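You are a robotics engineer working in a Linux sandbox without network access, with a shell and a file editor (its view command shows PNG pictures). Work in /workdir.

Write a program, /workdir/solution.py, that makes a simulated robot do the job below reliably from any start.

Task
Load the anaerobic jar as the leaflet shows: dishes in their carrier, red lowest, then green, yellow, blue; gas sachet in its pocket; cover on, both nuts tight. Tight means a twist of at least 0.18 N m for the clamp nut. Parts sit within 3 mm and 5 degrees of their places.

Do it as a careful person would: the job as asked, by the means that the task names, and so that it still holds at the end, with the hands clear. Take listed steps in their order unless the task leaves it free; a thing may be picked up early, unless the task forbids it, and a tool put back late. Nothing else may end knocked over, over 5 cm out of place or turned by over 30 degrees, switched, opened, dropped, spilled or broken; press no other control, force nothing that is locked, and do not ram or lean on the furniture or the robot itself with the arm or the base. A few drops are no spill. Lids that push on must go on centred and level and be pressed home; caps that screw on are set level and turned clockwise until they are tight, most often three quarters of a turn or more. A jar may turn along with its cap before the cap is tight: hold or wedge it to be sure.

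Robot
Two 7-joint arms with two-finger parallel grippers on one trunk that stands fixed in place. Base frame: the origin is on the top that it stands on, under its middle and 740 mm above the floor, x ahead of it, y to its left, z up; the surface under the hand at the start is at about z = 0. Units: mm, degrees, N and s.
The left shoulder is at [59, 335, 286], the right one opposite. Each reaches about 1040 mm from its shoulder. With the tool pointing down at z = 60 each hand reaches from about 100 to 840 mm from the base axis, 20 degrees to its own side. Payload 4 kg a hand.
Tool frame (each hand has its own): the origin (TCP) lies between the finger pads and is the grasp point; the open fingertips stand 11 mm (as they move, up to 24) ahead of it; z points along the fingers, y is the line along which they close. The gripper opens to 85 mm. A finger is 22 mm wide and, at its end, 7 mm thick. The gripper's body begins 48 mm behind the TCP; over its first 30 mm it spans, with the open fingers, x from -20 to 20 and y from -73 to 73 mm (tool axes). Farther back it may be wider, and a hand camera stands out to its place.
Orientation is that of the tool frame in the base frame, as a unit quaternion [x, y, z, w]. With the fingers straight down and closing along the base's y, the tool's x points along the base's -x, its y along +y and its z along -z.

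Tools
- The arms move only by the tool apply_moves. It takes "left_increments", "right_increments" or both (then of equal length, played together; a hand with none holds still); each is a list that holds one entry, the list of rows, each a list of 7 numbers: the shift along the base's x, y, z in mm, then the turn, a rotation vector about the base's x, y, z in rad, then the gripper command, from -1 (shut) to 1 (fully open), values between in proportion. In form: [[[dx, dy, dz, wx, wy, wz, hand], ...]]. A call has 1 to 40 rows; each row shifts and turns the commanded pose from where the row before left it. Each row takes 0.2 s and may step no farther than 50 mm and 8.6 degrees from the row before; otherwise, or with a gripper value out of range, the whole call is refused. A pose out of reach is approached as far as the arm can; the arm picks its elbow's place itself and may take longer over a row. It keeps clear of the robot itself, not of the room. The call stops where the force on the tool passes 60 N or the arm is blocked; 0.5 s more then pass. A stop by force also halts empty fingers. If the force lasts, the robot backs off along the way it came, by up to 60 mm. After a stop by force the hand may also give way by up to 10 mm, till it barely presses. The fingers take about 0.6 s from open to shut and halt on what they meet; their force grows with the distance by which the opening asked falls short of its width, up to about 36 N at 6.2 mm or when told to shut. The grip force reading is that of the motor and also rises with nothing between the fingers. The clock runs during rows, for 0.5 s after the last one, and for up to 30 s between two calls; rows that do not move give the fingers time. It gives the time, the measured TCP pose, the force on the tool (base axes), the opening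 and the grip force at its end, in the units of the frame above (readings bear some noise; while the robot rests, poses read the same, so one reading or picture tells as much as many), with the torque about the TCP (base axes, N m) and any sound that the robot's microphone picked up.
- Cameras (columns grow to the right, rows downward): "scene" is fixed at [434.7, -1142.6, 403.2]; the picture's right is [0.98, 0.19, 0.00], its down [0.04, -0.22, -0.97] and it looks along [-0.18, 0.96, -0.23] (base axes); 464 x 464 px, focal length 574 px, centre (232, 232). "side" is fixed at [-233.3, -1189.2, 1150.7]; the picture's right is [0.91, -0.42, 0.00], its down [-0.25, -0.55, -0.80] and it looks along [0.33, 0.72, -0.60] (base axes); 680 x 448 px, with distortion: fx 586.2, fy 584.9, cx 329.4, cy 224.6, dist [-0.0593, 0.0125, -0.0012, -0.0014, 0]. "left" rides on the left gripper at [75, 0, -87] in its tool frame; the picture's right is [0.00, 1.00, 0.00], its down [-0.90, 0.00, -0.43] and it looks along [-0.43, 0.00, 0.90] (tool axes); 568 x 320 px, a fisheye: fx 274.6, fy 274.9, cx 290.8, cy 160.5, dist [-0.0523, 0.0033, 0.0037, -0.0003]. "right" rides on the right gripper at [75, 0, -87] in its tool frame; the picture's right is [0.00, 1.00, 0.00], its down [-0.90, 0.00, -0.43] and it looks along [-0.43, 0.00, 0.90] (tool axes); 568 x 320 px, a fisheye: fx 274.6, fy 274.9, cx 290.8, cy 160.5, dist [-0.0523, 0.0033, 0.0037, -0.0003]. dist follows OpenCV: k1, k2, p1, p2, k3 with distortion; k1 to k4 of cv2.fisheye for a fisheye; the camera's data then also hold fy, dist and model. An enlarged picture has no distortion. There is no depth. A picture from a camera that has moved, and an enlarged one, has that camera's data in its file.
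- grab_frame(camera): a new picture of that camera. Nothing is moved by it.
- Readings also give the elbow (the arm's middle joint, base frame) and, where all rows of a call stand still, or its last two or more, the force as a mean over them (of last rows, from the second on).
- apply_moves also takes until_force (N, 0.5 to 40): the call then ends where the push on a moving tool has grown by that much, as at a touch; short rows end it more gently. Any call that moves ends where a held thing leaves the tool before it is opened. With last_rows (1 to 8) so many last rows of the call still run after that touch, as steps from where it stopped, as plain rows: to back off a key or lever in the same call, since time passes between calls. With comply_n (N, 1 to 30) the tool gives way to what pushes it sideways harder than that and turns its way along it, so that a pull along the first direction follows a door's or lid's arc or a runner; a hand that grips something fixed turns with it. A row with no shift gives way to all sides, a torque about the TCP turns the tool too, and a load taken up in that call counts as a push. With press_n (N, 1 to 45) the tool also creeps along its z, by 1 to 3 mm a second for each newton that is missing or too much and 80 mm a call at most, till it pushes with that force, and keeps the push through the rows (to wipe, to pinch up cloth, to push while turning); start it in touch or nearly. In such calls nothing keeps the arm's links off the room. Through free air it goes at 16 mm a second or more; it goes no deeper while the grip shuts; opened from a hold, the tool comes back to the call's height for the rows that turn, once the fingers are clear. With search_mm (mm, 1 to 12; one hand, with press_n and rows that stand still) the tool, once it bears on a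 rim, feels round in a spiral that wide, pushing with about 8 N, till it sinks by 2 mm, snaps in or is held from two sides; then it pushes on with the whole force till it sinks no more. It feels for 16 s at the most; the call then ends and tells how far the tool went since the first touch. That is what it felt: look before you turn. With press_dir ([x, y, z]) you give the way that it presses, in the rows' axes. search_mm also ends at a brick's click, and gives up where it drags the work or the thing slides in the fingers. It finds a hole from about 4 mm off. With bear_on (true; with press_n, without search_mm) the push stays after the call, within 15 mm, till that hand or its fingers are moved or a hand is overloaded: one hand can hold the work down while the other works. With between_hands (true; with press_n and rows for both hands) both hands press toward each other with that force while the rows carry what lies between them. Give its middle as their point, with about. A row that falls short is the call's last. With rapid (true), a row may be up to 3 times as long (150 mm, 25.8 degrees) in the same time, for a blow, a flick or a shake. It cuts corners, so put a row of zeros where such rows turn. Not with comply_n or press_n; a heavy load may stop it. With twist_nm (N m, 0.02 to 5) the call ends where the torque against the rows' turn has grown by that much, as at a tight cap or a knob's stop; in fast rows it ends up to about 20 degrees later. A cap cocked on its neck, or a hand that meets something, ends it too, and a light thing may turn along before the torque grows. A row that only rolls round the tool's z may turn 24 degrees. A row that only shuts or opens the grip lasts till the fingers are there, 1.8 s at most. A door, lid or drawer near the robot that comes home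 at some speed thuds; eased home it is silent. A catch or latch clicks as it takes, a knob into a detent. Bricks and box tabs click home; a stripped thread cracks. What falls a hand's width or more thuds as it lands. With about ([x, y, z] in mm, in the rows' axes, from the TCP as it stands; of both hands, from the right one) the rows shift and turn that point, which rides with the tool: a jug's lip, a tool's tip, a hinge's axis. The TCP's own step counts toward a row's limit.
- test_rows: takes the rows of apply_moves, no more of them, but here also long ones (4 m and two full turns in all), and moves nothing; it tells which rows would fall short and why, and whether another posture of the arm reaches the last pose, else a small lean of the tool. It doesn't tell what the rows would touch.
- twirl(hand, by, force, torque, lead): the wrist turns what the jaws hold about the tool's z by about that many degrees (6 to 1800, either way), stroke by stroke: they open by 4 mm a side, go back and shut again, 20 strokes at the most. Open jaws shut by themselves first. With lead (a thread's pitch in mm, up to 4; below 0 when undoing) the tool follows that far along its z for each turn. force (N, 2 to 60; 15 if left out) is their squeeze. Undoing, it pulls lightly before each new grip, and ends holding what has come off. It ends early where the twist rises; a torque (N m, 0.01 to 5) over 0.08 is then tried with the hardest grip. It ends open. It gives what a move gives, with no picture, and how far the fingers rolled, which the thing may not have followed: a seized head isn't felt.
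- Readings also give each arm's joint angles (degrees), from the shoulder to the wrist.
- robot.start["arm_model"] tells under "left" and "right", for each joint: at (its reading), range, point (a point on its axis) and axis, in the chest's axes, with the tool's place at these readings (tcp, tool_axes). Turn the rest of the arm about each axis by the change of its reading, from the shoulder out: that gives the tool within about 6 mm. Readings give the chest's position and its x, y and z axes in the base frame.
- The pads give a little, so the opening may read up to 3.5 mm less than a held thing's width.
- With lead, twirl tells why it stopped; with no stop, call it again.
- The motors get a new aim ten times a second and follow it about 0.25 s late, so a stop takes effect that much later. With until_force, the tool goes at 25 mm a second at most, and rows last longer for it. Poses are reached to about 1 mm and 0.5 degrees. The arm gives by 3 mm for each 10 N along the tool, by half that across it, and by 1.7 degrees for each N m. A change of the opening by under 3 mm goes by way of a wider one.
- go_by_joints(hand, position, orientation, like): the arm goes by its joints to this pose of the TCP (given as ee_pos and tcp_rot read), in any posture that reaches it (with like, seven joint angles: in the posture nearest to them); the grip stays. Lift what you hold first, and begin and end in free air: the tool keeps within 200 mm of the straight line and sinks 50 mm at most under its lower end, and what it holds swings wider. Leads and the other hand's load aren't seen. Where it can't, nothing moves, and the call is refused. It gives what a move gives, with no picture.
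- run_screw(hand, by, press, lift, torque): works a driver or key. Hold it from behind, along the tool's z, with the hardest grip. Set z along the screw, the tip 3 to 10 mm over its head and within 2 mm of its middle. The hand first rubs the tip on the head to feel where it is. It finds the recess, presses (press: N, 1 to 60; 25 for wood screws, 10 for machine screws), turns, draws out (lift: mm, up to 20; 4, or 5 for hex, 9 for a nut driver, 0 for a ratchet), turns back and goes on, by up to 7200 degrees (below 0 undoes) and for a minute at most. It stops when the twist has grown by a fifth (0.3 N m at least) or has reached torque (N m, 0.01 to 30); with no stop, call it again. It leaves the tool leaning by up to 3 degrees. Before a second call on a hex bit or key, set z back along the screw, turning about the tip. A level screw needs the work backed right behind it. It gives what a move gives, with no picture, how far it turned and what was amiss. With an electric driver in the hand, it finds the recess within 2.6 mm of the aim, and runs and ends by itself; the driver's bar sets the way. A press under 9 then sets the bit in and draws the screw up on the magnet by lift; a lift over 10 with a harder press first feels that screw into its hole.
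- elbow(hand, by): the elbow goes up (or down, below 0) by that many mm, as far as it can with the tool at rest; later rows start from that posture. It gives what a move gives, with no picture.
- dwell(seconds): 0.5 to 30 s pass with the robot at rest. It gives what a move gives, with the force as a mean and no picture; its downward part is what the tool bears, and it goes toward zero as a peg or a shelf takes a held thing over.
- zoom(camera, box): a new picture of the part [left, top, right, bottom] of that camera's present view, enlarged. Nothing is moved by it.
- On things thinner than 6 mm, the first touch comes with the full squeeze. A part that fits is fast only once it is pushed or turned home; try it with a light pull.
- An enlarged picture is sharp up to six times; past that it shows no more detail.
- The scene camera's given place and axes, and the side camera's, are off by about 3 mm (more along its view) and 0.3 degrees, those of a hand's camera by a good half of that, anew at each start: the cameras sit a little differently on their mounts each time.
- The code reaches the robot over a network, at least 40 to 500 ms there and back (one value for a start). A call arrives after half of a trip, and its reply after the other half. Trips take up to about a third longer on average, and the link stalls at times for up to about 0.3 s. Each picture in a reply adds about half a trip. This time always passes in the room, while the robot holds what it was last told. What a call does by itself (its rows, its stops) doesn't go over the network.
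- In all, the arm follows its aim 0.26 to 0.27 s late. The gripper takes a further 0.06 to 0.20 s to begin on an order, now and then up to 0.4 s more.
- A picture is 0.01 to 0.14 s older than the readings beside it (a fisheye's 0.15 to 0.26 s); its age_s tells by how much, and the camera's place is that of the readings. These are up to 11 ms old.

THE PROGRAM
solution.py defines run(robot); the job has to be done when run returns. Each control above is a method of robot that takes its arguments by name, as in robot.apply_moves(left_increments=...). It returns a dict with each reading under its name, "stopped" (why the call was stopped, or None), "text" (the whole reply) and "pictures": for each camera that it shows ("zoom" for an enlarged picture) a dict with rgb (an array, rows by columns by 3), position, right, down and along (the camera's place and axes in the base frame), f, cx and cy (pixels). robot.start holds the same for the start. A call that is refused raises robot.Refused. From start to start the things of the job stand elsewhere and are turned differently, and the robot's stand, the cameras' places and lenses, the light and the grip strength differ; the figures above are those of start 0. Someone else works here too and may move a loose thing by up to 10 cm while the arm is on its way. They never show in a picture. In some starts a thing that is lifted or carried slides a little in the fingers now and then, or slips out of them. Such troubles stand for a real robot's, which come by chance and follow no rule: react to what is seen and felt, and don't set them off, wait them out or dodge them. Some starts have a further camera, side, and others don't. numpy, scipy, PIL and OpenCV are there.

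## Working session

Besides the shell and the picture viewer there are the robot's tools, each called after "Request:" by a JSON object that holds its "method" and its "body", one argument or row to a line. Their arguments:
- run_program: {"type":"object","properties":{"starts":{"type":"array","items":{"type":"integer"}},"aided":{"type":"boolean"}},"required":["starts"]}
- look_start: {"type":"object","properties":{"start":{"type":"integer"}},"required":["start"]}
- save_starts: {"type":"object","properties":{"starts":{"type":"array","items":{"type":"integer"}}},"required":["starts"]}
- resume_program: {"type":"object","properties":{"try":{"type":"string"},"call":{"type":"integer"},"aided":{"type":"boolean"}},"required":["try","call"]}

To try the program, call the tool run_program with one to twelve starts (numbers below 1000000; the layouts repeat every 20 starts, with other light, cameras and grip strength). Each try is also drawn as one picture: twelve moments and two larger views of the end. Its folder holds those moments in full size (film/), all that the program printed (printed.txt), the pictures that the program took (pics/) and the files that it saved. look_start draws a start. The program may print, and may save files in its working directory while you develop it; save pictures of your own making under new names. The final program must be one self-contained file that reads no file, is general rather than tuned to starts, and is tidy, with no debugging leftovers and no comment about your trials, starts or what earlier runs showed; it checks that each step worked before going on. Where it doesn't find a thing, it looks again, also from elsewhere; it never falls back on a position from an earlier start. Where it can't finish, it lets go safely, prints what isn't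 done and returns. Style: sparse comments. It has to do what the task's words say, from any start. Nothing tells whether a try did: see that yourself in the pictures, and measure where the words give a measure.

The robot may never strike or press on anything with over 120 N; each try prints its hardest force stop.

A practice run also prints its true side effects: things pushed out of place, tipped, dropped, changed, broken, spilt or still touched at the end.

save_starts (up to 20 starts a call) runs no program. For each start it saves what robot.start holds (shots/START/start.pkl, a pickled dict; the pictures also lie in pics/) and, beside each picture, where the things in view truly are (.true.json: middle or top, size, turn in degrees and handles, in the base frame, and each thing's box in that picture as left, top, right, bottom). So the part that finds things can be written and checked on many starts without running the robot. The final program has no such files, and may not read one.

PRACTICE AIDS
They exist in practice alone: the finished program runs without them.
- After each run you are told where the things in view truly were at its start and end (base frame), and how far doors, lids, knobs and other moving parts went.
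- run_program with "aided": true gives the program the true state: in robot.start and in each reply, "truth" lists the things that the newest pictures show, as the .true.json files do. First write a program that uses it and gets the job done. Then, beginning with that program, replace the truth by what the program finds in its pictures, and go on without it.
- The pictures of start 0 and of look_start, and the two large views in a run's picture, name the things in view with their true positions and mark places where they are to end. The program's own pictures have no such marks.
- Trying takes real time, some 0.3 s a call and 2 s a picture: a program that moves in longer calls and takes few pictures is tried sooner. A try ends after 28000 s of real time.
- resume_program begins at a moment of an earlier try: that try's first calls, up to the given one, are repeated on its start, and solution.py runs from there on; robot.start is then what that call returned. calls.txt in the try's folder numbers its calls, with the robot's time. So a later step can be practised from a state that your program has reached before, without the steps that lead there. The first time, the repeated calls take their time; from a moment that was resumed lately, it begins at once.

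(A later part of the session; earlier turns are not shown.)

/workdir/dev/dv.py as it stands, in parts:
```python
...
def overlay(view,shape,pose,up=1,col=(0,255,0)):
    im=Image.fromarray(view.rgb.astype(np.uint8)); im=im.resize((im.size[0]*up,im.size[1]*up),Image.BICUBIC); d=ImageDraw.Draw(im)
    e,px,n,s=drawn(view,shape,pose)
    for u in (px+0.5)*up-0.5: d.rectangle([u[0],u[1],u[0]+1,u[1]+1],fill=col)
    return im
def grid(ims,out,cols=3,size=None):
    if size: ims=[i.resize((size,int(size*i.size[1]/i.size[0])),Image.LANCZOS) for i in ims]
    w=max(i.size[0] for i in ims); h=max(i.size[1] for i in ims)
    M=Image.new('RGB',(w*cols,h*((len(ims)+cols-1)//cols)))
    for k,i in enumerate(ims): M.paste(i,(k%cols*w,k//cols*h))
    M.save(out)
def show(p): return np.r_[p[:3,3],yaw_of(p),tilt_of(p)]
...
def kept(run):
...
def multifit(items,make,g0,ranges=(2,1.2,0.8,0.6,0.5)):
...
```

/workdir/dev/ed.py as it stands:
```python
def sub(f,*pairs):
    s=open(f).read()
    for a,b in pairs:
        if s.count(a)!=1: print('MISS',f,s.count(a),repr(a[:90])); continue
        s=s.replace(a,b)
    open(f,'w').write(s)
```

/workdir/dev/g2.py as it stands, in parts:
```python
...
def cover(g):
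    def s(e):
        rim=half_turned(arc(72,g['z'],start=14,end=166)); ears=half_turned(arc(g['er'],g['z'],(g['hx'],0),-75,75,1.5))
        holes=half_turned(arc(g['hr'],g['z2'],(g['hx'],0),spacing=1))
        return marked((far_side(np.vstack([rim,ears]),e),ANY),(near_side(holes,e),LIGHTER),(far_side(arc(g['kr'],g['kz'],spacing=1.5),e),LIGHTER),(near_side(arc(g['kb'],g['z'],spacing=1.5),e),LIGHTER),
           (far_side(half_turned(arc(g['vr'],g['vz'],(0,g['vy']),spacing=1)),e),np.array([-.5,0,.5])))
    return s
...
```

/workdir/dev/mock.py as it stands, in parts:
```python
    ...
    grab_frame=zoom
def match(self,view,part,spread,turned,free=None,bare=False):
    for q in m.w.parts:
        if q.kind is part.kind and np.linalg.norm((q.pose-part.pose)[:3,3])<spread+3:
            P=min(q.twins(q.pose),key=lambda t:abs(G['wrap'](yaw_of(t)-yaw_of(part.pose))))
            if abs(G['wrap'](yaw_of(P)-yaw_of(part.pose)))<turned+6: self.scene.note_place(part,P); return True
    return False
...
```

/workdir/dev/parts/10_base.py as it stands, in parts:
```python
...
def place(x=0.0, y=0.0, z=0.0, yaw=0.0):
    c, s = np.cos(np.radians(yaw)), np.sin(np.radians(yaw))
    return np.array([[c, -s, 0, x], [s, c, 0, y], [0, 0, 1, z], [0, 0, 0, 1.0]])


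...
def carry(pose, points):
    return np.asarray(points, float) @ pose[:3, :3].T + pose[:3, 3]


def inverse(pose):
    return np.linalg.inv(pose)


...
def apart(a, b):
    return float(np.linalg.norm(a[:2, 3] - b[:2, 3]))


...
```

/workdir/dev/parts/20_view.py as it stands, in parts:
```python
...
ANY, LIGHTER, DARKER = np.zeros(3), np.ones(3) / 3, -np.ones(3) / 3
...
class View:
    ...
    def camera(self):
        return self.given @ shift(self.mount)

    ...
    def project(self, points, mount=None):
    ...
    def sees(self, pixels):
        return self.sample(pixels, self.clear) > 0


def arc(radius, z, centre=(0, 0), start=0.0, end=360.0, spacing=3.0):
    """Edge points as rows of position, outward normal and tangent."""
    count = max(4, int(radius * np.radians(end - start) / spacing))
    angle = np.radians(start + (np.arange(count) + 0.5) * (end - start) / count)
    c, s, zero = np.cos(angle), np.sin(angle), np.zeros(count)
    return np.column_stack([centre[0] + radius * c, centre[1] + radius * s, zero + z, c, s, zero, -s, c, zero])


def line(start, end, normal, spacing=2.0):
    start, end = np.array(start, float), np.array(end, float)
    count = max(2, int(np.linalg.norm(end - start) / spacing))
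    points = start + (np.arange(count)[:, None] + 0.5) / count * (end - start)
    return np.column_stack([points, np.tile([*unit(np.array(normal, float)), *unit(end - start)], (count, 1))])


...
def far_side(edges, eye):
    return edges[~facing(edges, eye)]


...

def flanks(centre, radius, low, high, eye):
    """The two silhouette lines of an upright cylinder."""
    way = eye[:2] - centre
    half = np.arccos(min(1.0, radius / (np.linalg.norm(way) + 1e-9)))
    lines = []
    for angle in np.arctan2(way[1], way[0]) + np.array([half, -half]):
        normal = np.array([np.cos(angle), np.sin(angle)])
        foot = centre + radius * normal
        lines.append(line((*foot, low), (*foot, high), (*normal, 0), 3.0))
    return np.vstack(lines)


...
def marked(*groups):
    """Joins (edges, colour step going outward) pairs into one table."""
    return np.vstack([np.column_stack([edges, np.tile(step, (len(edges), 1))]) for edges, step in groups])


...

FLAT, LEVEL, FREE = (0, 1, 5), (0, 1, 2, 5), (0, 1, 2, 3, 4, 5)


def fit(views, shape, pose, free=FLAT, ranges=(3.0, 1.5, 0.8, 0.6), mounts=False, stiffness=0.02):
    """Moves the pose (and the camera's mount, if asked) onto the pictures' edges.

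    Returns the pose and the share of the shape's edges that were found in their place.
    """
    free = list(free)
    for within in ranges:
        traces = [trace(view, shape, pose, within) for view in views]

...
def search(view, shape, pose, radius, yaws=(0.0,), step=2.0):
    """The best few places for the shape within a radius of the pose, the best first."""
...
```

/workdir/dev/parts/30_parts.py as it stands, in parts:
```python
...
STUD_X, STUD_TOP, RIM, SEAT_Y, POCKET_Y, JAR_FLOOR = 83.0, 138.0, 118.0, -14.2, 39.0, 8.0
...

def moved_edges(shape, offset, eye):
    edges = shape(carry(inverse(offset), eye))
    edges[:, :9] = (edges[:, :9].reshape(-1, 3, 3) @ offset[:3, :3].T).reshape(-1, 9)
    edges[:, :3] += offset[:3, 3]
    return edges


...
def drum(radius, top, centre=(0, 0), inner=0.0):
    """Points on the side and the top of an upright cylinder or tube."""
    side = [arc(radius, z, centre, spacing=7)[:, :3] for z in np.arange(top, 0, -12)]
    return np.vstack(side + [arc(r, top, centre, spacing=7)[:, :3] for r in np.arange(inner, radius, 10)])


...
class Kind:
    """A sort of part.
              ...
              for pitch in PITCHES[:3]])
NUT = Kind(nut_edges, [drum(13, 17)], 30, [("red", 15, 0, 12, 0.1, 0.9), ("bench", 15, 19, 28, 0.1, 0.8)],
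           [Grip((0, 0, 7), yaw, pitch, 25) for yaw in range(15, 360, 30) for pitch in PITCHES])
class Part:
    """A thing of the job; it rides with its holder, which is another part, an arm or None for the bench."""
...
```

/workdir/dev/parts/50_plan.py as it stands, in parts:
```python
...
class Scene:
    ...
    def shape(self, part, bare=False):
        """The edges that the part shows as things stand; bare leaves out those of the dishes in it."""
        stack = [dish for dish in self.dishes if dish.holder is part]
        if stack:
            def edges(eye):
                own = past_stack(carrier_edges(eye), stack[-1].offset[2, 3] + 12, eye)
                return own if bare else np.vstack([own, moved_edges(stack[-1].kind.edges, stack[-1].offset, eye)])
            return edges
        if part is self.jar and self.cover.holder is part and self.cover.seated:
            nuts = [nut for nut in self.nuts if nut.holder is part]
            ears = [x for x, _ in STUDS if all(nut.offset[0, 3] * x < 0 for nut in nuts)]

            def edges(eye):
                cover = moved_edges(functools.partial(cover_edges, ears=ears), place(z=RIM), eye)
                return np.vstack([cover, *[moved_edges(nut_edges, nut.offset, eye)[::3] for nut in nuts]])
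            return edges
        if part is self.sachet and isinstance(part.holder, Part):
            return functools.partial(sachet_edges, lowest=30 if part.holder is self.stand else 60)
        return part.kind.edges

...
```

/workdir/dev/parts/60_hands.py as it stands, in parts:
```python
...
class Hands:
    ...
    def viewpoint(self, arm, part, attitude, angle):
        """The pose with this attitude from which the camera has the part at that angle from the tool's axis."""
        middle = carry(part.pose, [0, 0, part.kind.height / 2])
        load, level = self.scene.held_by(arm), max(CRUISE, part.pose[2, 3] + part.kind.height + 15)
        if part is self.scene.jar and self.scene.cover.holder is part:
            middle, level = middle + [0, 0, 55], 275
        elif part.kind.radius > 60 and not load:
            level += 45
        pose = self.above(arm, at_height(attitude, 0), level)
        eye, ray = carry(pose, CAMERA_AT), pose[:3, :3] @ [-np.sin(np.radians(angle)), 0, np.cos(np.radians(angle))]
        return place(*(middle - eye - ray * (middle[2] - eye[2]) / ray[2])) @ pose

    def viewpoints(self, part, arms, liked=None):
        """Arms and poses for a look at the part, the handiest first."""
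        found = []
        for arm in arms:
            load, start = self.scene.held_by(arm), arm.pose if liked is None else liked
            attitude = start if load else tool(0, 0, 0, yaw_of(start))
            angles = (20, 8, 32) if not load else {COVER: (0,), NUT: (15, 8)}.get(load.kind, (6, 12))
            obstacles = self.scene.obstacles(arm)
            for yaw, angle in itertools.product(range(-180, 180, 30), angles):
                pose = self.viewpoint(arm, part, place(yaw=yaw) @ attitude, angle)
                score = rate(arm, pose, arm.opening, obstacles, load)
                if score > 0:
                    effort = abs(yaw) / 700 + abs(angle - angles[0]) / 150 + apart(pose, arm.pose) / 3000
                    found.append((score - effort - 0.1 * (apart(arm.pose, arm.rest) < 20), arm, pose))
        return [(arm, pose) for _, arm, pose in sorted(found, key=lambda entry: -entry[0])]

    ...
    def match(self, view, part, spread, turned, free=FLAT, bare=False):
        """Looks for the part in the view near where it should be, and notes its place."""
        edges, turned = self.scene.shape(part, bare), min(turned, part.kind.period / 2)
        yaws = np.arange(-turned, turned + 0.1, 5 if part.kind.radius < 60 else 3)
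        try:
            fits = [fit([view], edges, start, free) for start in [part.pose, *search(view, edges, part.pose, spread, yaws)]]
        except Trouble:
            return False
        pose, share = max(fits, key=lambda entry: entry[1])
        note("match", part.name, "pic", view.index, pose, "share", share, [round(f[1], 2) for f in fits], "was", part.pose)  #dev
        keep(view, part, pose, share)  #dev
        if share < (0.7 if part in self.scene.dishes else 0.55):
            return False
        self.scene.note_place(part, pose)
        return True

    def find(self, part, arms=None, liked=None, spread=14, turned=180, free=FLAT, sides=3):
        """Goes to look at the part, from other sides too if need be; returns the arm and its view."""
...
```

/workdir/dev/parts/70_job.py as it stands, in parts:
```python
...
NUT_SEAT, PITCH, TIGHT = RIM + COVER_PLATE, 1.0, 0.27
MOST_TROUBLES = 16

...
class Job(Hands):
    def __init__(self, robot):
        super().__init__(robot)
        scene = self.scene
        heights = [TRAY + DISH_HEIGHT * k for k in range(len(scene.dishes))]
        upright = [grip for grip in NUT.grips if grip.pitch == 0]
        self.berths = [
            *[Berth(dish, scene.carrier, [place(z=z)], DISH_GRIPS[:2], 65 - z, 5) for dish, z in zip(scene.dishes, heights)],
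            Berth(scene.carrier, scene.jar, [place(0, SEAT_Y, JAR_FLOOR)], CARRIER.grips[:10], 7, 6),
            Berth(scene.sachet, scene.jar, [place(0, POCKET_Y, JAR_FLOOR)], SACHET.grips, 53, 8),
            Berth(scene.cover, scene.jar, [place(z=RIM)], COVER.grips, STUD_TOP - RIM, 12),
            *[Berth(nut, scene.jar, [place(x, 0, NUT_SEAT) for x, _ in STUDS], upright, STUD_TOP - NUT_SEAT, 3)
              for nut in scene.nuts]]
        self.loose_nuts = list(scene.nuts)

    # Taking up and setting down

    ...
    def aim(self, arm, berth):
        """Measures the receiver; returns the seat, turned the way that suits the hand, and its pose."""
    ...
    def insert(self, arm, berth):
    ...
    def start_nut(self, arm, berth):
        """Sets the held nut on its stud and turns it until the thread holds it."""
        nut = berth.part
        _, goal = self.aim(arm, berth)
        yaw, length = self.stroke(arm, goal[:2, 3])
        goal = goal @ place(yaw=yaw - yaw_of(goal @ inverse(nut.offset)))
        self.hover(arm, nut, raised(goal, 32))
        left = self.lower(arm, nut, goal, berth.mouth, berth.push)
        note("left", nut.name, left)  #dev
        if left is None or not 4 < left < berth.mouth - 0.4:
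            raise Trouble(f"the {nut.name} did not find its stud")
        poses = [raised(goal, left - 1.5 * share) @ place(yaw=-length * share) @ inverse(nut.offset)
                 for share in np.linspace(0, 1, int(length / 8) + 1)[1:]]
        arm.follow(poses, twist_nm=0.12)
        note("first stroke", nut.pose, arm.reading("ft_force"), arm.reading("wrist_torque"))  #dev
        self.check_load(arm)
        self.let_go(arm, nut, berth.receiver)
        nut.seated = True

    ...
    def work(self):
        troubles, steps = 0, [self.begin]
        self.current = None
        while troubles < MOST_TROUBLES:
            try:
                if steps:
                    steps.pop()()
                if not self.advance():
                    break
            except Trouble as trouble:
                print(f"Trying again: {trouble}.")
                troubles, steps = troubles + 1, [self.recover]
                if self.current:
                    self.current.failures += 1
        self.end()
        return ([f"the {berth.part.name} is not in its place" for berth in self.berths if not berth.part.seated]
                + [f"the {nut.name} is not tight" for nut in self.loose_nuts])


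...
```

View /workdir/pics/m.png

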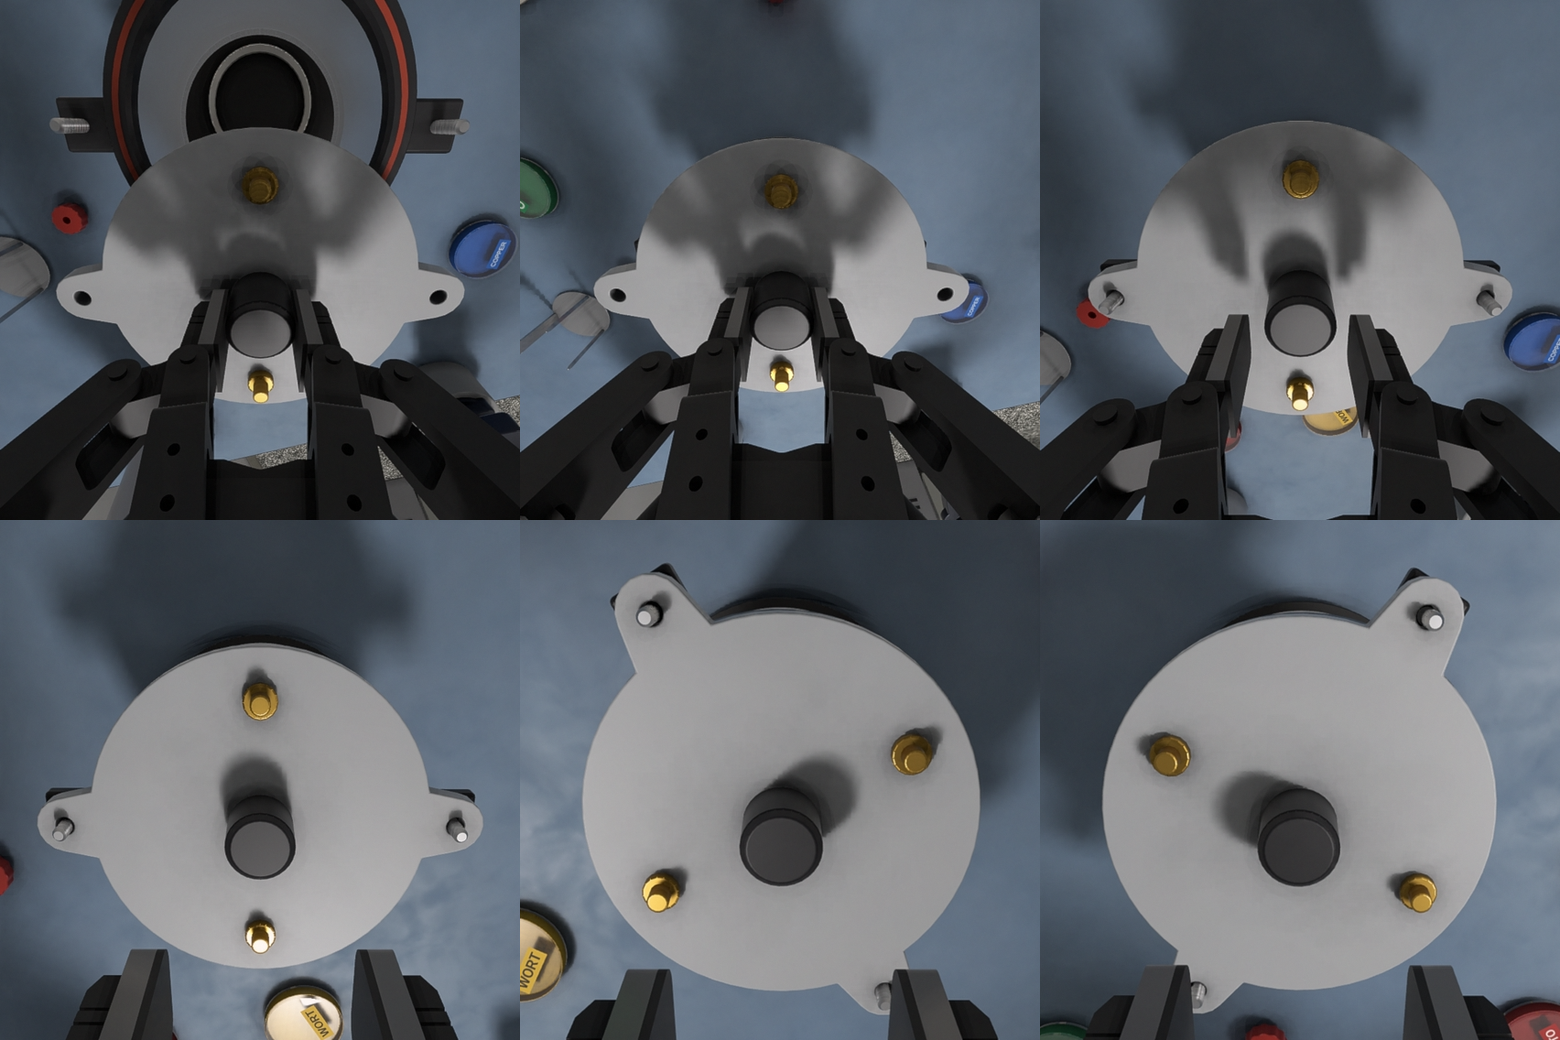

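```bash
cd /workdir/dev; cat > /tmp/v2.py <<'EOF'
import sys; sys.path.insert(0,'/workdir/dev')
from dv import *
ks=[k for k in kept(15) if k['name']=='jar' and k['index']>=32 and apart(k['pose'],place(366,106))<15][:8]
J=place(366.3,106.2,0,70.1)
cov=functools.partial(moved_edges,cover_edges,place(z=RIM))
ims=[];items=[]
def make(g,tag=None):
    def e(eye):
        return marked((flanks(np.zeros(2),g['r'],2,g['zf'],eye,) ,ANY),(arc(g['rt'],g['zt'],spacing=0.6),ANY))
    return e
for k in ks:
    v=k['view']; P,s=fit([v],cov,J); P2,s2=fit([v],cov,J,LEVEL); print(k['index'],show(P),s,show(P2),s2)
    for x in (83,-83):
        S=P@place(x,0,127); c=v.project(carry(S,[0,0,6]))
        if not v.sees(c[None])[0]: continue
        im=overlay(v,make(dict(r=3,zf=10,rt=2.4,zt=11)),S,up=6); u=(c+.5)*6
        ims.append(im.crop((u[0]-160,u[1]-160,u[0]+160,u[1]+160)))
grid(ims[:15],'/workdir/pics/m.png',5)
EOF
python3 /tmp/v2.py
```

```text
32 [367.07 105.99   0.    70.4    0.  ] 0.7514954659374488 [367.18 105.95   0.64  70.37   0.  ] 0.9321236101293973
33 [367.54 105.95   0.    70.45   0.  ] 0.8736842105263158 [367.23 106.11  -0.6   70.42   0.  ] 0.968421052631579
34 [367.23 106.12   0.    70.44   0.  ] 0.9595375722543352 [367.11 105.99  -0.35  70.5    0.  ] 0.976878612716763
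35 [367.22 105.87   0.    70.42   0.  ] 0.9883040935672515 [367.21 105.89  -0.02  70.41   0.  ] 0.9883040935672515
44 [367.22 105.7    0.    70.53   0.  ] 0.9502487562189055 [367.1  105.91  -0.45  70.52   0.  ] 0.9800995024875622
45 [366.96 106.16   0.    70.33   0.  ] 0.9296482412060302 [366.89 106.06   0.25  70.35   0.  ] 0.9396984924623115
48 [367.01 106.16   0.    70.39   0.  ] 0.975 [367.02 106.06   0.22  70.4    0.  ] 0.98
49 [367.33 105.72   0.    70.58   0.  ] 0.9444444444444444 [367.08 105.85  -0.54  70.59   0.  ] 0.9747474747474747
```

View /workdir/pics/m.png

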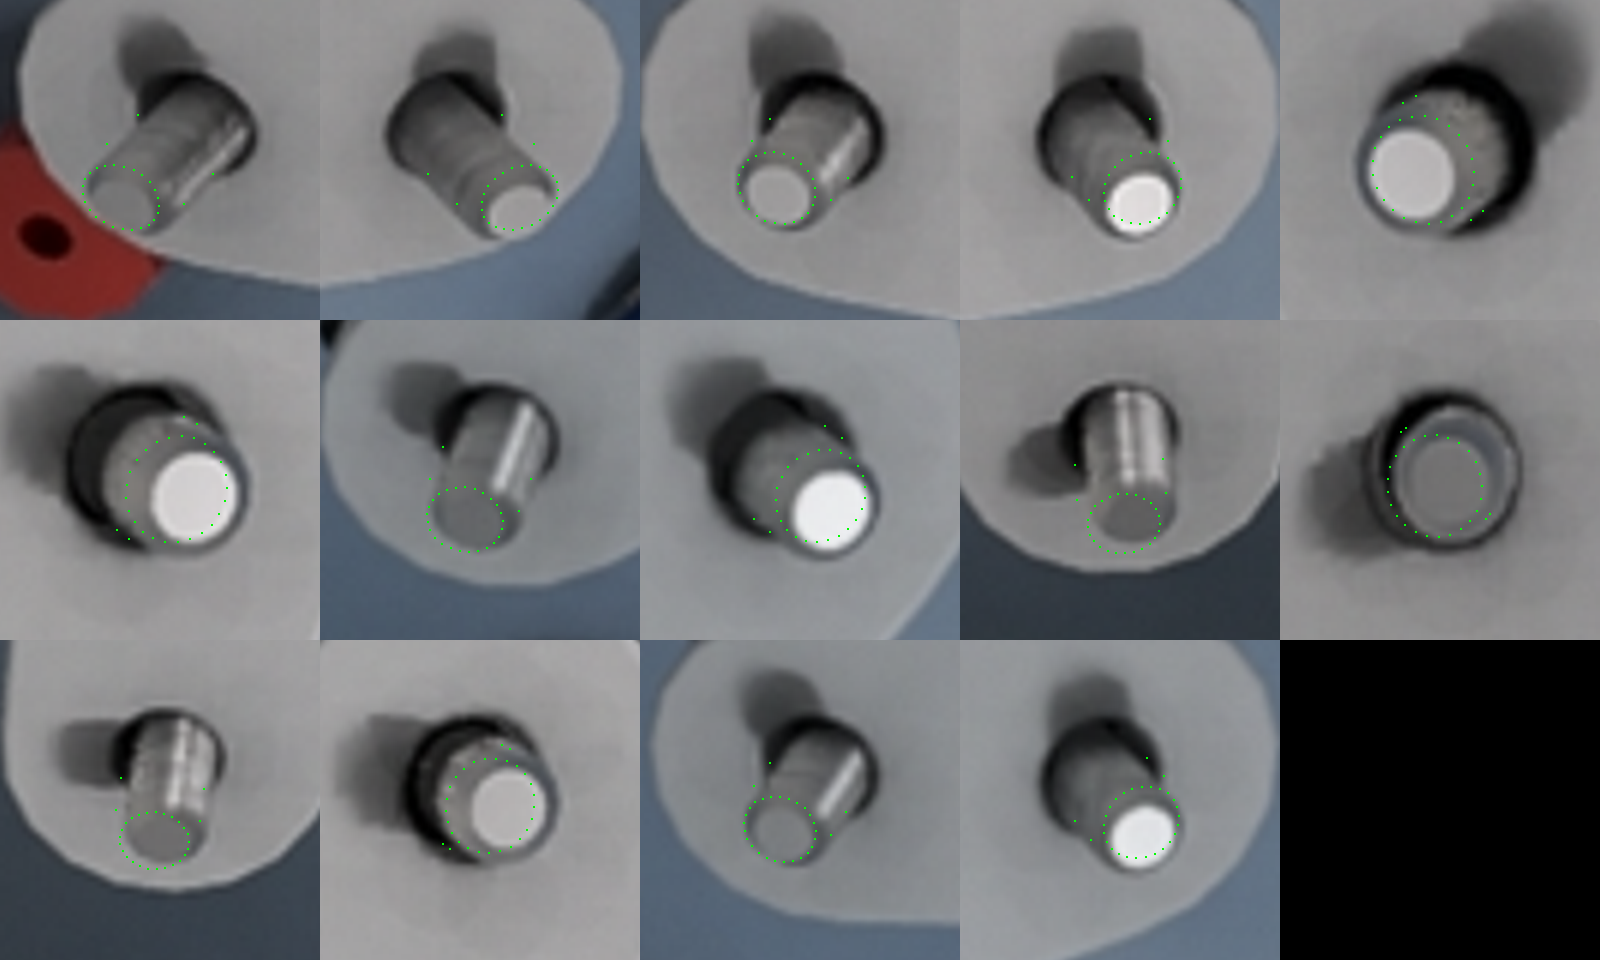

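```bash
cd /workdir/dev; cat > /tmp/v3.py <<'EOF'
import sys; sys.path.insert(0,'/workdir/dev')
from dv import *
ks=[k for k in kept(15) if k['name']=='jar' and k['index']>=32 and apart(k['pose'],place(366,106))<15][:20]
J=place(367.1,106,0,70.4)
cov=functools.partial(moved_edges,cover_edges,place(z=RIM))
def make(g,tag=None):
    def e(eye):
        sides=flanks(np.zeros(2),g['r'],1,g['zf'],eye,1.0) if np.hypot(*eye[:2])>12 else np.zeros((0,9))
        return marked((sides,ANY),(arc(g['rt'],g['zt'],spacing=0.7),ANY),(far_side(arc(g['r'],g['zf'],spacing=0.7),eye),ANY))
    return e
def flanks(centre, radius, low, high, eye, spacing=3.0):
    way = eye[:2] - centre
    half = np.arccos(min(1.0, radius / (np.linalg.norm(way) + 1e-9)))
    lines = []
    for angle in np.arctan2(way[1], way[0]) + np.array([half, -half]):
        normal = np.array([np.cos(angle), np.sin(angle)])
        foot = centre + radius * normal
        lines.append(line((*foot, low), (*foot, high), (*normal, 0), spacing))
    return np.vstack(lines)
items=[]
for x in (83,-83):
    S=J@place(x,0,127)
    vs=[k['view'] for k in ks if k['view'].sees(k['view'].project(carry(S,[[0,0,11],[5,5,11],[-5,5,11],[5,-5,11],[-5,-5,11]]))).all()]
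    items.append(dict(views=vs,pose=S,free=(0,1)))
g=dict(r=3,zf=10,rt=2.0,zt=11)
multifit(items,make,g,ranges=(1.0,0.7,0.5,0.4))
for it in items:
    print(show(it['pose']),show(inverse(J)@it['pose']))
    for v in it['views'][:10]:
        out=[]
        for d in ((0,0),(0.8,0),(0,-0.8),(-.6,.6)):
            S=it['pose']@place(*d)
            fits=[fit([v],make(g),s,(0,1),(0.8,0.5,0.4)) for s in search(v,make(g),S,1.5,step=0.4)]
            P,s=max(fits,key=lambda f:f[1]); out.append(np.r_[(P-it['pose'])[:2,3],s])
        print('  ',np.round(out,2).tolist(), carry(inverse(S),v.camera[:3,3]).round())
EOF
python3 /tmp/v3.py
```

```text
mad 0.148 share 0.85 {'r': 2.97, 'zf': 8.66, 'rt': 1.96, 'zt': 10.21}
[394.39 184.73 127.    70.4    0.  ] [ 83.33   0.7  127.    -0.     0.  ]
   [[-0.25, 0.02, 0.86], [-0.19, -0.04, 0.86], [-0.2, -0.03, 0.89], [-0.15, -0.07, 0.87]] [-82. -75. 137.]
   [[0.43, -0.32, 0.88], [0.43, -0.35, 0.9], [0.43, -0.33, 0.9], [0.42, -0.34, 0.9]] [-83. -95. 257.]
   [[0.12, -0.12, 0.98], [0.13, -0.13, 0.98], [0.13, -0.12, 0.98], [0.14, -0.14, 0.98]] [ -1. -49. 259.]
   [[0.01, -1.1, 0.74], [-0.0, -1.13, 0.73], [-0.0, -1.13, 0.77], [0.06, -1.04, 0.79]] [-147.  -73.  259.]
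   [[-0.45, -0.63, 0.8], [-0.49, -0.61, 0.76], [-0.51, -0.68, 0.78], [-0.54, -0.68, 0.74]] [-177.   15.  258.]
   [[-0.05, -0.43, 0.88], [-0.06, -0.54, 0.9], [-0.07, -0.53, 0.9], [-0.09, -0.56, 0.86]] [-172.  -33.  259.]
   [[0.04, -0.61, 0.84], [0.04, -0.58, 0.86], [0.03, -0.58, 0.86], [0.02, -0.64, 0.85]] [-101.  -93.  260.]
   [[0.25, 0.03, 0.98], [0.26, 0.03, 0.98], [0.26, 0.03, 0.98], [0.25, 0.02, 0.98]] [ 10. -22. 260.]
   [[0.38, -0.17, 0.85], [0.38, -0.17, 0.85], [0.37, -0.17, 0.87], [0.39, -0.18, 0.85]] [-52. -93. 258.]
   [[-0.11, -1.01, 0.77], [-0.09, -0.87, 0.76], [-0.07, -0.87, 0.75], [-0.07, -0.88, 0.76]] [-173.  -33.  259.]
[338.34  27.97 127.    70.4    0.  ] [-83.15   0.92 127.    -0.     0.  ]
   [[-0.29, -0.0, 0.98], [-0.27, -0.02, 0.98], [-0.21, -0.04, 0.98], [-0.26, -0.05, 0.98]] [ 84. -75. 137.]
   [[0.47, 0.17, 0.83], [0.46, 0.18, 0.83], [0.47, 0.17, 0.83], [0.47, 0.18, 0.83]] [ 83. -96. 257.]
   [[0.1, -0.14, 0.94], [0.11, -0.13, 0.96], [0.11, -0.13, 0.94], [0.11, -0.13, 0.96]] [  2. -49. 258.]
   [[0.21, -0.18, 0.96], [0.21, -0.17, 0.94], [0.21, -0.18, 0.94], [0.23, -0.18, 0.94]] [ 20. -74. 259.]
   [[-0.13, 0.11, 0.93], [-0.12, 0.12, 0.94], [-0.12, 0.12, 0.93], [-0.12, 0.12, 0.93]] [-11.  15. 258.]
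   [[-0.16, 0.13, 0.96], [-0.17, 0.12, 0.96], [-0.17, 0.13, 0.96], [-0.16, 0.13, 0.96]] [ -5. -33. 259.]
   [[0.55, -0.17, 0.82], [0.53, -0.19, 0.83], [0.53, -0.18, 0.83], [0.51, -0.18, 0.83]] [ 65. -93. 260.]
   [[0.37, 0.79, 0.92], [0.51, 0.66, 0.93], [0.49, 0.63, 0.91], [0.51, 0.65, 0.9]] [176. -22. 260.]
   [[0.75, 0.42, 0.9], [0.71, 0.44, 0.9], [0.75, 0.44, 0.9], [0.47, 0.25, 0.89]] [114. -93. 258.]
   [[0.01, -0.0, 0.96], [0.02, -0.01, 0.96], [0.03, -0.01, 0.96], [0.02, -0.01, 0.96]] [ -6. -33. 259.]
```

```bash
cd /workdir/dev; cat > /tmp/e2.py <<'EOF'
import sys; sys.path.insert(0,'/workdir/dev')
from ed import sub
sub('parts/20_view.py',
('def flanks(centre, radius, low, high, eye):','def flanks(centre, radius, low, high, eye, spacing=3.0):'),
('(*normal, 0), 3.0))','(*normal, 0), spacing))'))
sub('parts/30_parts.py',
('''def moved_edges(''','''def stud_edges(eye):
    sides = [flanks(np.zeros(2), 2.97, 1, 8.5, eye, 1.0)] if np.hypot(*eye[:2]) > 12 else []
    return marked((np.vstack([*sides, arc(1.96, 10.5, spacing=0.6), far_side(arc(2.97, 9, spacing=0.6), eye)]), ANY))


def moved_edges('''),
('''NUT = Kind(''','''STUD = Kind(stud_edges, [drum(3, 11)], 360)
NUT = Kind('''))
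sub('parts/50_plan.py',
('if part is self.jar and self.cover.holder is part and self.cover.seated:','if part is self.jar and self.cover.holder is part:'))
sub('parts/60_hands.py',
('''        elif part.kind.radius > 60 and not load:''','''        elif part.kind is STUD:
            level = 172
        elif part.kind.radius > 60 and not load:'''),
('NUT: (15, 8)}','NUT: (4, 12)}'),
('''            fits = [fit([view], edges, start, free) for start in [part.pose, *search(view, edges, part.pose, spread, yaws)]]
''','''            starts = [part.pose, *search(view, edges, part.pose, spread, yaws, min(2.0, part.kind.radius / 6))]
            fits = [fit([view], edges, start, free, FINE if part.kind is STUD else COARSE) for start in starts]
'''))
sub('parts/20_view.py',
('''(0, 1, 2, 3, 4, 5)
''','''(0, 1, 2, 3, 4, 5)
COARSE, FINE = (3.0, 1.5, 0.8, 0.6), (0.8, 0.5, 0.4)
'''),
('ranges=(3.0, 1.5, 0.8, 0.6), mounts','ranges=COARSE, mounts'))
sub('parts/70_job.py',
('''        _, goal = self.aim(arm, berth)
        yaw, length''','''        stud = Part("stud", STUD)
        stud.holder, stud.offset = berth.receiver, self.aim(arm, berth)[0]
        self.find(stud, [arm], spread=2.5, turned=0, free=FLAT[:2], sides=2)
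        goal = stud.pose
        yaw, length'''),
('''        troubles, steps = 0, [self.begin]
        self.current = None
        while troubles < MOST_TROUBLES:''','''        troubles, steps = [], [self.begin]
        while len(troubles) < MOST_TROUBLES and troubles[-MOST_REPEATS:] != troubles[-1:] * MOST_REPEATS or not troubles:'''),
('''                troubles, steps = troubles + 1, [self.recover]''','''                troubles, steps = [*troubles, str(trouble)], [self.recover]'''),
('MOST_TROUBLES = 16','MOST_TROUBLES, MOST_REPEATS = 16, 4'),
('''        self.loose_nuts = list(scene.nuts)
''','''        self.loose_nuts = list(scene.nuts)
        self.current = None
'''))
EOF
python3 /tmp/e2.py
python3 - <<'EOF'
import sys; sys.path.insert(0,'/workdir/dev')
from ed import sub
sub('/workdir/dev/mock.py',("def match(self,view,part,spread,turned,free=None,bare=False):\n","def match(self,view,part,spread,turned,free=None,bare=False):\n    self.scene.shape(part,bare)(np.array([50.,60,200]))\n    if part.name=='stud': return True\n"))
EOF
cat > skip_dishes.py <<'EOF'
_init=Job.__init__
def _ini(self,robot):
    _init(self,robot); self.berths=self.berths[6:]
Job.__init__=_ini
MOST_TROUBLES,MOST_REPEATS=4,2
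EOF
./build_dev.sh; python3 mock.py 1 4 | cut -c1-200; ./build_dev.sh skip_dishes.py
```

```text
== 1
The jar is loaded and closed.
   True 744 s 70 pics 470 calls 2 detours 0 6 []
== 4
The jar is loaded and closed.
   True 753 s 70 pics 479 calls 2 detours 0 5 []
```

Request:
{"method": "run_program", "body": {
  "starts": [42],
  "aided": true
}}

```text
start 42: the program ran to its end; ended at 557 s after 350 calls; force stops 0; side effects: none; picture: runs/016_start42/film.png
truly, at the start (base frame, mm): anaerobic jar middle [381.0, -76.0, 69.0], turned 176.0 degrees; dish carrier middle [79.0, 151.0, 50.0], turned 147.0 degrees; culture dish middle [128.0, 18.0, 8.0], turned 98.0 degrees; culture dish middle [165.0, -124.0, 8.0], turned 162.0 degrees; culture dish middle [307.0, 241.0, 8.0], turned -67.0 degrees; culture dish middle [82.0, -218.0, 8.0], turned 55.0 degrees; gas sachet middle [246.0, -272.0, 53.0], turned -75.0 degrees; jar cover middle [391.0, -283.0, 18.0], turned -98.0 degrees; clamp nut middle [167.0, -216.0, 9.0], turned 100.0 degrees; clamp nut middle [365.0, 140.0, 9.0], turned -137.0 degrees; jar leaflet middle [639.0, -40.0, 133.0], turned -94.0 degrees; float bell middle [320.0, -510.0, 18.0], turned -90.0 degrees; airlock leaflet middle [619.0, -620.0, 133.0], turned -90.0 degrees; sachet stand middle [246.0, -272.0, 15.0], turned -75.0 degrees; silicone bung middle [240.0, -590.0, 16.0], turned -90.0 degrees
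truly, at the end (base frame, mm): anaerobic jar middle [286.0, -192.0, 72.0], turned 54.0 degrees; dish carrier middle [79.0, 151.0, 50.0], turned 147.0 degrees; culture dish middle [128.0, 18.0, 8.0], turned 98.0 degrees; culture dish middle [165.0, -124.0, 8.0], turned 162.0 degrees; culture dish middle [307.0, 241.0, 8.0], turned -67.0 degrees; culture dish middle [82.0, -218.0, 8.0], turned 55.0 degrees; gas sachet middle [245.0, -275.0, 53.0], turned -74.0 degrees; jar cover middle [288.0, -188.0, 140.0], turned -126.0 degrees; clamp nut middle [337.0, -122.0, 135.0], turned -60.0 degrees; clamp nut middle [399.0, 180.0, 9.0], turned 179.0 degrees; sachet stand middle [245.0, -277.0, 15.0], turned -74.0 degrees; float bell middle [320.0, -510.0, 18.0], turned -90.0 degrees
Trying again: the fingers did not close on the first nut.
Trying again: the jar is not where it was expected.
Trying again: not found: jar.
Trying again: not found: jar.
Not done: the second nut is not in its place; the first nut is not tight; the second nut is not tight.
```

```bash
cd /workdir; grep -vE " at \[|guesses" runs/016_start42/log.txt | sed -n '34,100p' | cut -c1-230
```

```text
[82 125s] match jar pic 24 [379.2, -77.48, 0.76, 175.91, 0.0] share 0.89 [0.89, 0.89, 0.88, 0.26] was [382.39, -78.55, 0.0, 176.09, 0.0]
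[82 125s]     truth [381.0, -76.0, 69.0] 176.0 0 [0.0, 138.0]
[82 125s] calibrated right [-1.42, 2.41, 1.37, 0.23, 0.02, 0.03] [381.33, -76.41, 0.0, 175.82, 0.0] 0.95
[82 125s] plan cover 1.0 ('right', 0)
[85 131s] match cover pic 25 [390.81, -283.26, 0.0, 81.58, 0.0] share 0.82 [0.82, 0.82, 0.81, 0.25] was [389.55, -285.2, 0.0, 81.74, 0.0]
[85 131s]     truth [391.0, -283.0, 18.0] -98.0 0 [0.0, 36.0]
[89 137s] closed 28.1 [0.1, -0.4, 0.1] 21.5 [391.3, -283.7, 38.2, 171.74, 0.11]
[93 143s] match jar pic 26 [381.97, -76.57, 0.0, 175.84, 0.0] share 0.58 [0.58, 0.58, 0.46, 0.31] was [381.33, -76.41, 0.0, 175.82, 0.0]
[93 143s]     truth [381.0, -76.0, 69.0] 176.0 0 [0.0, 138.0]
[96 145s]     truth [382.0, -76.0, 167.0] -4.0 0 [148.0, 185.0]
[96 145s] in hand cover pic 27 moved [-0.47, -0.32, -0.62] [-0.09, 0.2, -0.22] share 0.86
[98 147s]   lower 28.0 off [0.33, -0.42, 27.82] [0.16, 0.02, 0.07] [-0.2, 0.0, -2.2] 28.1
[103 151s]   lower 22.5 off [1.13, 0.28, 22.02] [-0.0, 0.02, 0.07] [-0.5, -0.6, -1.8] 28.1
[104 153s]   lower 14.0 off [-0.27, 0.28, 14.22] [0.16, 0.02, 0.07] [0.4, 0.3, -2.6] 28.1
[105 154s]   lower 4 off [-1.47, 0.18, 3.52] [-0.32, 0.03, -0.09] [-0.2, -0.3, -2.3] 28.1
[106 156s]    STOP apply_moves stopped in row 6 (right hand): the force on the tool changed by as much as was asked; the commanded pose now l
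[106 156s]   lower -6 off [-1.07, -0.72, 0.72] [-0.32, 0.03, 0.07] [-0.5, 0.2, -2.1] 28.1
[106 156s] left cover 0.72
[110 160s] match jar pic 28 [381.12, -76.72, 0.0, 175.79, 0.0] share 0.9 [0.9, 0.9, 0.34, 0.26] was [381.97, -76.57, 0.0, 175.84, 0.0]
[110 160s]     truth [381.0, -76.0, 69.0] 176.0 0 [0.0, 138.0]
[110 160s] match cover pic 28 [381.11, -76.73, 118.0, 175.76, 0.0] share 0.91 [0.9, 0.91, 0.26, 0.32] was [381.12, -76.72, 118.0, 175.79, 0.0]
[110 160s]     truth [381.0, -76.0, 136.0] -4.0 0 [118.0, 154.0]
[110 160s] seated cover [0.01, 0.0, 0.0, -0.02, 0.0]
[110 160s] plan first nut 0.91 ('left', 0)
[115 172s] match first nut pic 29 [166.81, -216.1, 0.0, 9.73, 0.0] share 0.96 [0.96, 0.96, 0.3, 0.96] was [169.02, -216.97, 0.0, 9.53, 0.0]
[115 172s]     truth [167.0, -216.0, 9.0] 100.0 0 [0.0, 17.0]
[119 177s] closed 24.7 [-0.5, -0.2, 0.4] 21.8 [167.1, -216.3, 30.5, -155.18, 0.47]
[123 182s] match jar pic 30 [381.5, -76.25, 0.0, 175.86, 0.0] share 1.0 [1.0, 1.0, 0.3, 0.24] was [381.12, -76.72, 0.0, 175.79, 0.0]
[123 182s]     truth [381.0, -76.0, 69.0] 176.0 0 [0.0, 138.0]
[126 185s] match stud pic 31 [298.31, -70.64, 127.0, -4.14, 0.0] share 0.8 [0.8, 0.8, 0.72, 0.66] was [298.71, -70.26, 127.0, -4.14, 0.0]
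[129 188s]     truth [297.0, -72.0, 169.0] 135.0 0 [160.0, 177.0]
[129 188s] in hand first nut pic 32 moved [-0.24, -0.04, 0.2] [-0.02, -0.12, 0.91] share 1.0
[131 190s]   lower 19.0 off [1.05, 1.04, 17.9] [-0.2, -0.11, 0.07] [-0.3, 0.3, 0.2] 24.7
[136 195s]   lower 13.5 off [-0.05, 0.04, 14.8] [0.33, 0.34, 0.08] [-0.1, 0.2, 1.0] 24.7
[137 197s]    STOP apply_moves stopped in row 7 (left hand): the force on the tool changed by as much as was asked; the commanded pose now li
[137 197s]   lower 5.0 off [0.05, 0.14, 6.7] [0.07, -0.35, 0.07] [-0.3, -0.7, 0.1] 24.7
[137 197s] left first nut 6.7
[138 204s] first stroke [297.7, -70.47, 133.2, 165.38, 0.61] [-2.4, 1.9, 2.4] [0.07, 0.03, -0.03]
[142 208s] match first nut pic 33 [298.43, -70.4, 133.22, 160.77, 0.08] share 0.99 [0.99, 0.99, 0.99, 0.56] was [298.8, -70.46, 132.0, 165.38, 0.08]
[142 208s]     truth [298.0, -70.0, 142.0] -109.0 0 [133.0, 150.0]
[146 219s] stroke 6.2 turned 240  [297.8, -70.2, 164.7, -4.7, 0.57] 24.0 [-4.8, 0.2, 0.3] [0.06, 0.12, 0.05] q7 72.9
[151 230s] stroke 5.6 turned 240  [297.3, -72.8, 165.0, -5.04, 0.57] 25.6 [-6.1, 0.9, 1.2] [0.06, 0.08, 0.03] q7 73.5
[156 241s] stroke 4.9 turned 240  [296.1, -72.6, 165.1, -5.04, 0.26] 25.5 [-7.0, 1.3, 3.8] [0.07, 0.08, 0.0] q7 73.3
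[161 254s] stroke 4.2 turned 241  [293.9, -70.6, 162.2, -5.27, 0.62] 23.9 [-6.5, 1.3, 2.3] [0.1, 0.12, 0.03] q7 73.4
[166 265s] stroke 3.6 turned 240  [298.1, -69.9, 164.1, -5.85, 0.62] 23.7 [-4.4, -0.1, 0.6] [0.05, 0.14, 0.02] q7 73.9
[171 276s] stroke 2.9 turned 241  [298.3, -71.1, 161.3, -6.42, 0.41] 25.2 [-4.4, 1.2, 0.9] [-0.04, 0.05, 0.05] q7 74.7
[176 286s] stroke 2.2 turned 241  [298.7, -71.7, 161.7, -6.77, 0.41] 26.0 [-3.7, 1.4, 1.2] [0.0, 0.08, 0.04] q7 75.0
[181 299s] stroke 1.5 turned 240  [296.8, -72.6, 161.3, -7.57, 0.26] 24.0 [-5.7, 2.4, 3.0] [0.06, 0.13, 0.06] q7 75.4
[186 309s]    STOP apply_moves stopped in row 4 (left hand): the torque grew by the amount asked; the commanded pose is now the measured one
[186 309s] stroke 0.9 turned 58  [298.0, -70.1, 158.4, 173.35, 0.41] 24.1 [0.2, -0.8, -0.2] [-0.04, 0.03, -0.07] q7 -26.8
[191 318s]    STOP apply_moves stopped in row 13 (left hand): the torque grew by the amount asked; the commanded pose is now the measured one
[191 318s] stroke 0.7 turned 45 snug [298.1, -70.1, 158.1, -172.09, 0.36] 23.7 [1.0, 0.4, 1.4] [0.01, 0.02, -0.1] q7 -22.2
[196 325s]    STOP apply_moves stopped in row 11 (left hand): the torque grew by the amount asked; the commanded pose is now the measured one
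[196 325s] stroke 0.6 turned 36 snug [298.9, -68.3, 159.0, -177.82, 0.11] 23.8 [0.8, 0.0, 1.1] [-0.02, 0.03, -0.07] q7 -15.8
[201 336s] stroke 0.5 turned 90 snug [299.8, -70.1, 159.5, 122.61, 0.23] 24.3 [2.6, -1.4, -1.0] [-0.05, 0.12, 0.2] q7 38.2
[206 342s]    STOP apply_moves stopped in row 3 (left hand): the torque grew by the amount asked; the commanded pose is now the measured one
[206 342s] stroke 0.2 turned 3 snug [300.3, -69.6, 158.9, -150.45, 0.11] 24.1 [0.2, -1.6, -0.4] [-0.01, 0.03, -0.04] q7 -34.8
[211 350s]    STOP apply_moves stopped in row 12 (left hand): the torque grew by the amount asked; the commanded pose is now the measured one
[211 350s] stroke 0.2 turned 38 snug [297.2, -71.0, 158.6, -158.44, 0.34] 24.0 [-0.1, 0.3, 0.7] [0.08, -0.07, -0.2] q7 -26.8
[216 357s]    STOP apply_moves stopped in row 11 (left hand): the torque grew by the amount asked; the commanded pose is now the measured one
[216 357s] stroke 0.1 turned 36 snug [296.8, -70.7, 159.4, -164.94, 0.11] 24.1 [-1.1, 1.9, 1.0] [-0.04, -0.06, -0.17] q7 -20.3
[221 368s] stroke 0.0 turned 90 snug [301.1, -71.6, 160.6, 135.95, 0.23] 25.8 [1.9, 0.1, 3.7] [-0.09, -0.03, 0.1] q7 35.3
Trying again: the fingers did not close on the first nut.
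[227 377s] plan second nut 0.91 ('left', 0)
[232 388s] match second nut pic 34 [365.71, 140.98, 0.0, 43.15, 0.0] share 0.99 [0.96, 0.96, 0.99] was [364.22, 139.05, 0.0, 43.3, 0.0]
[232 388s]     truth [365.0, 140.0, 9.0] -137.0 0 [0.0, 17.0]
[236 393s] closed 24.7 [-0.3, -0.4, 0.5] 22.1 [365.2, 139.9, 32.0, 57.9, 0.36]
```

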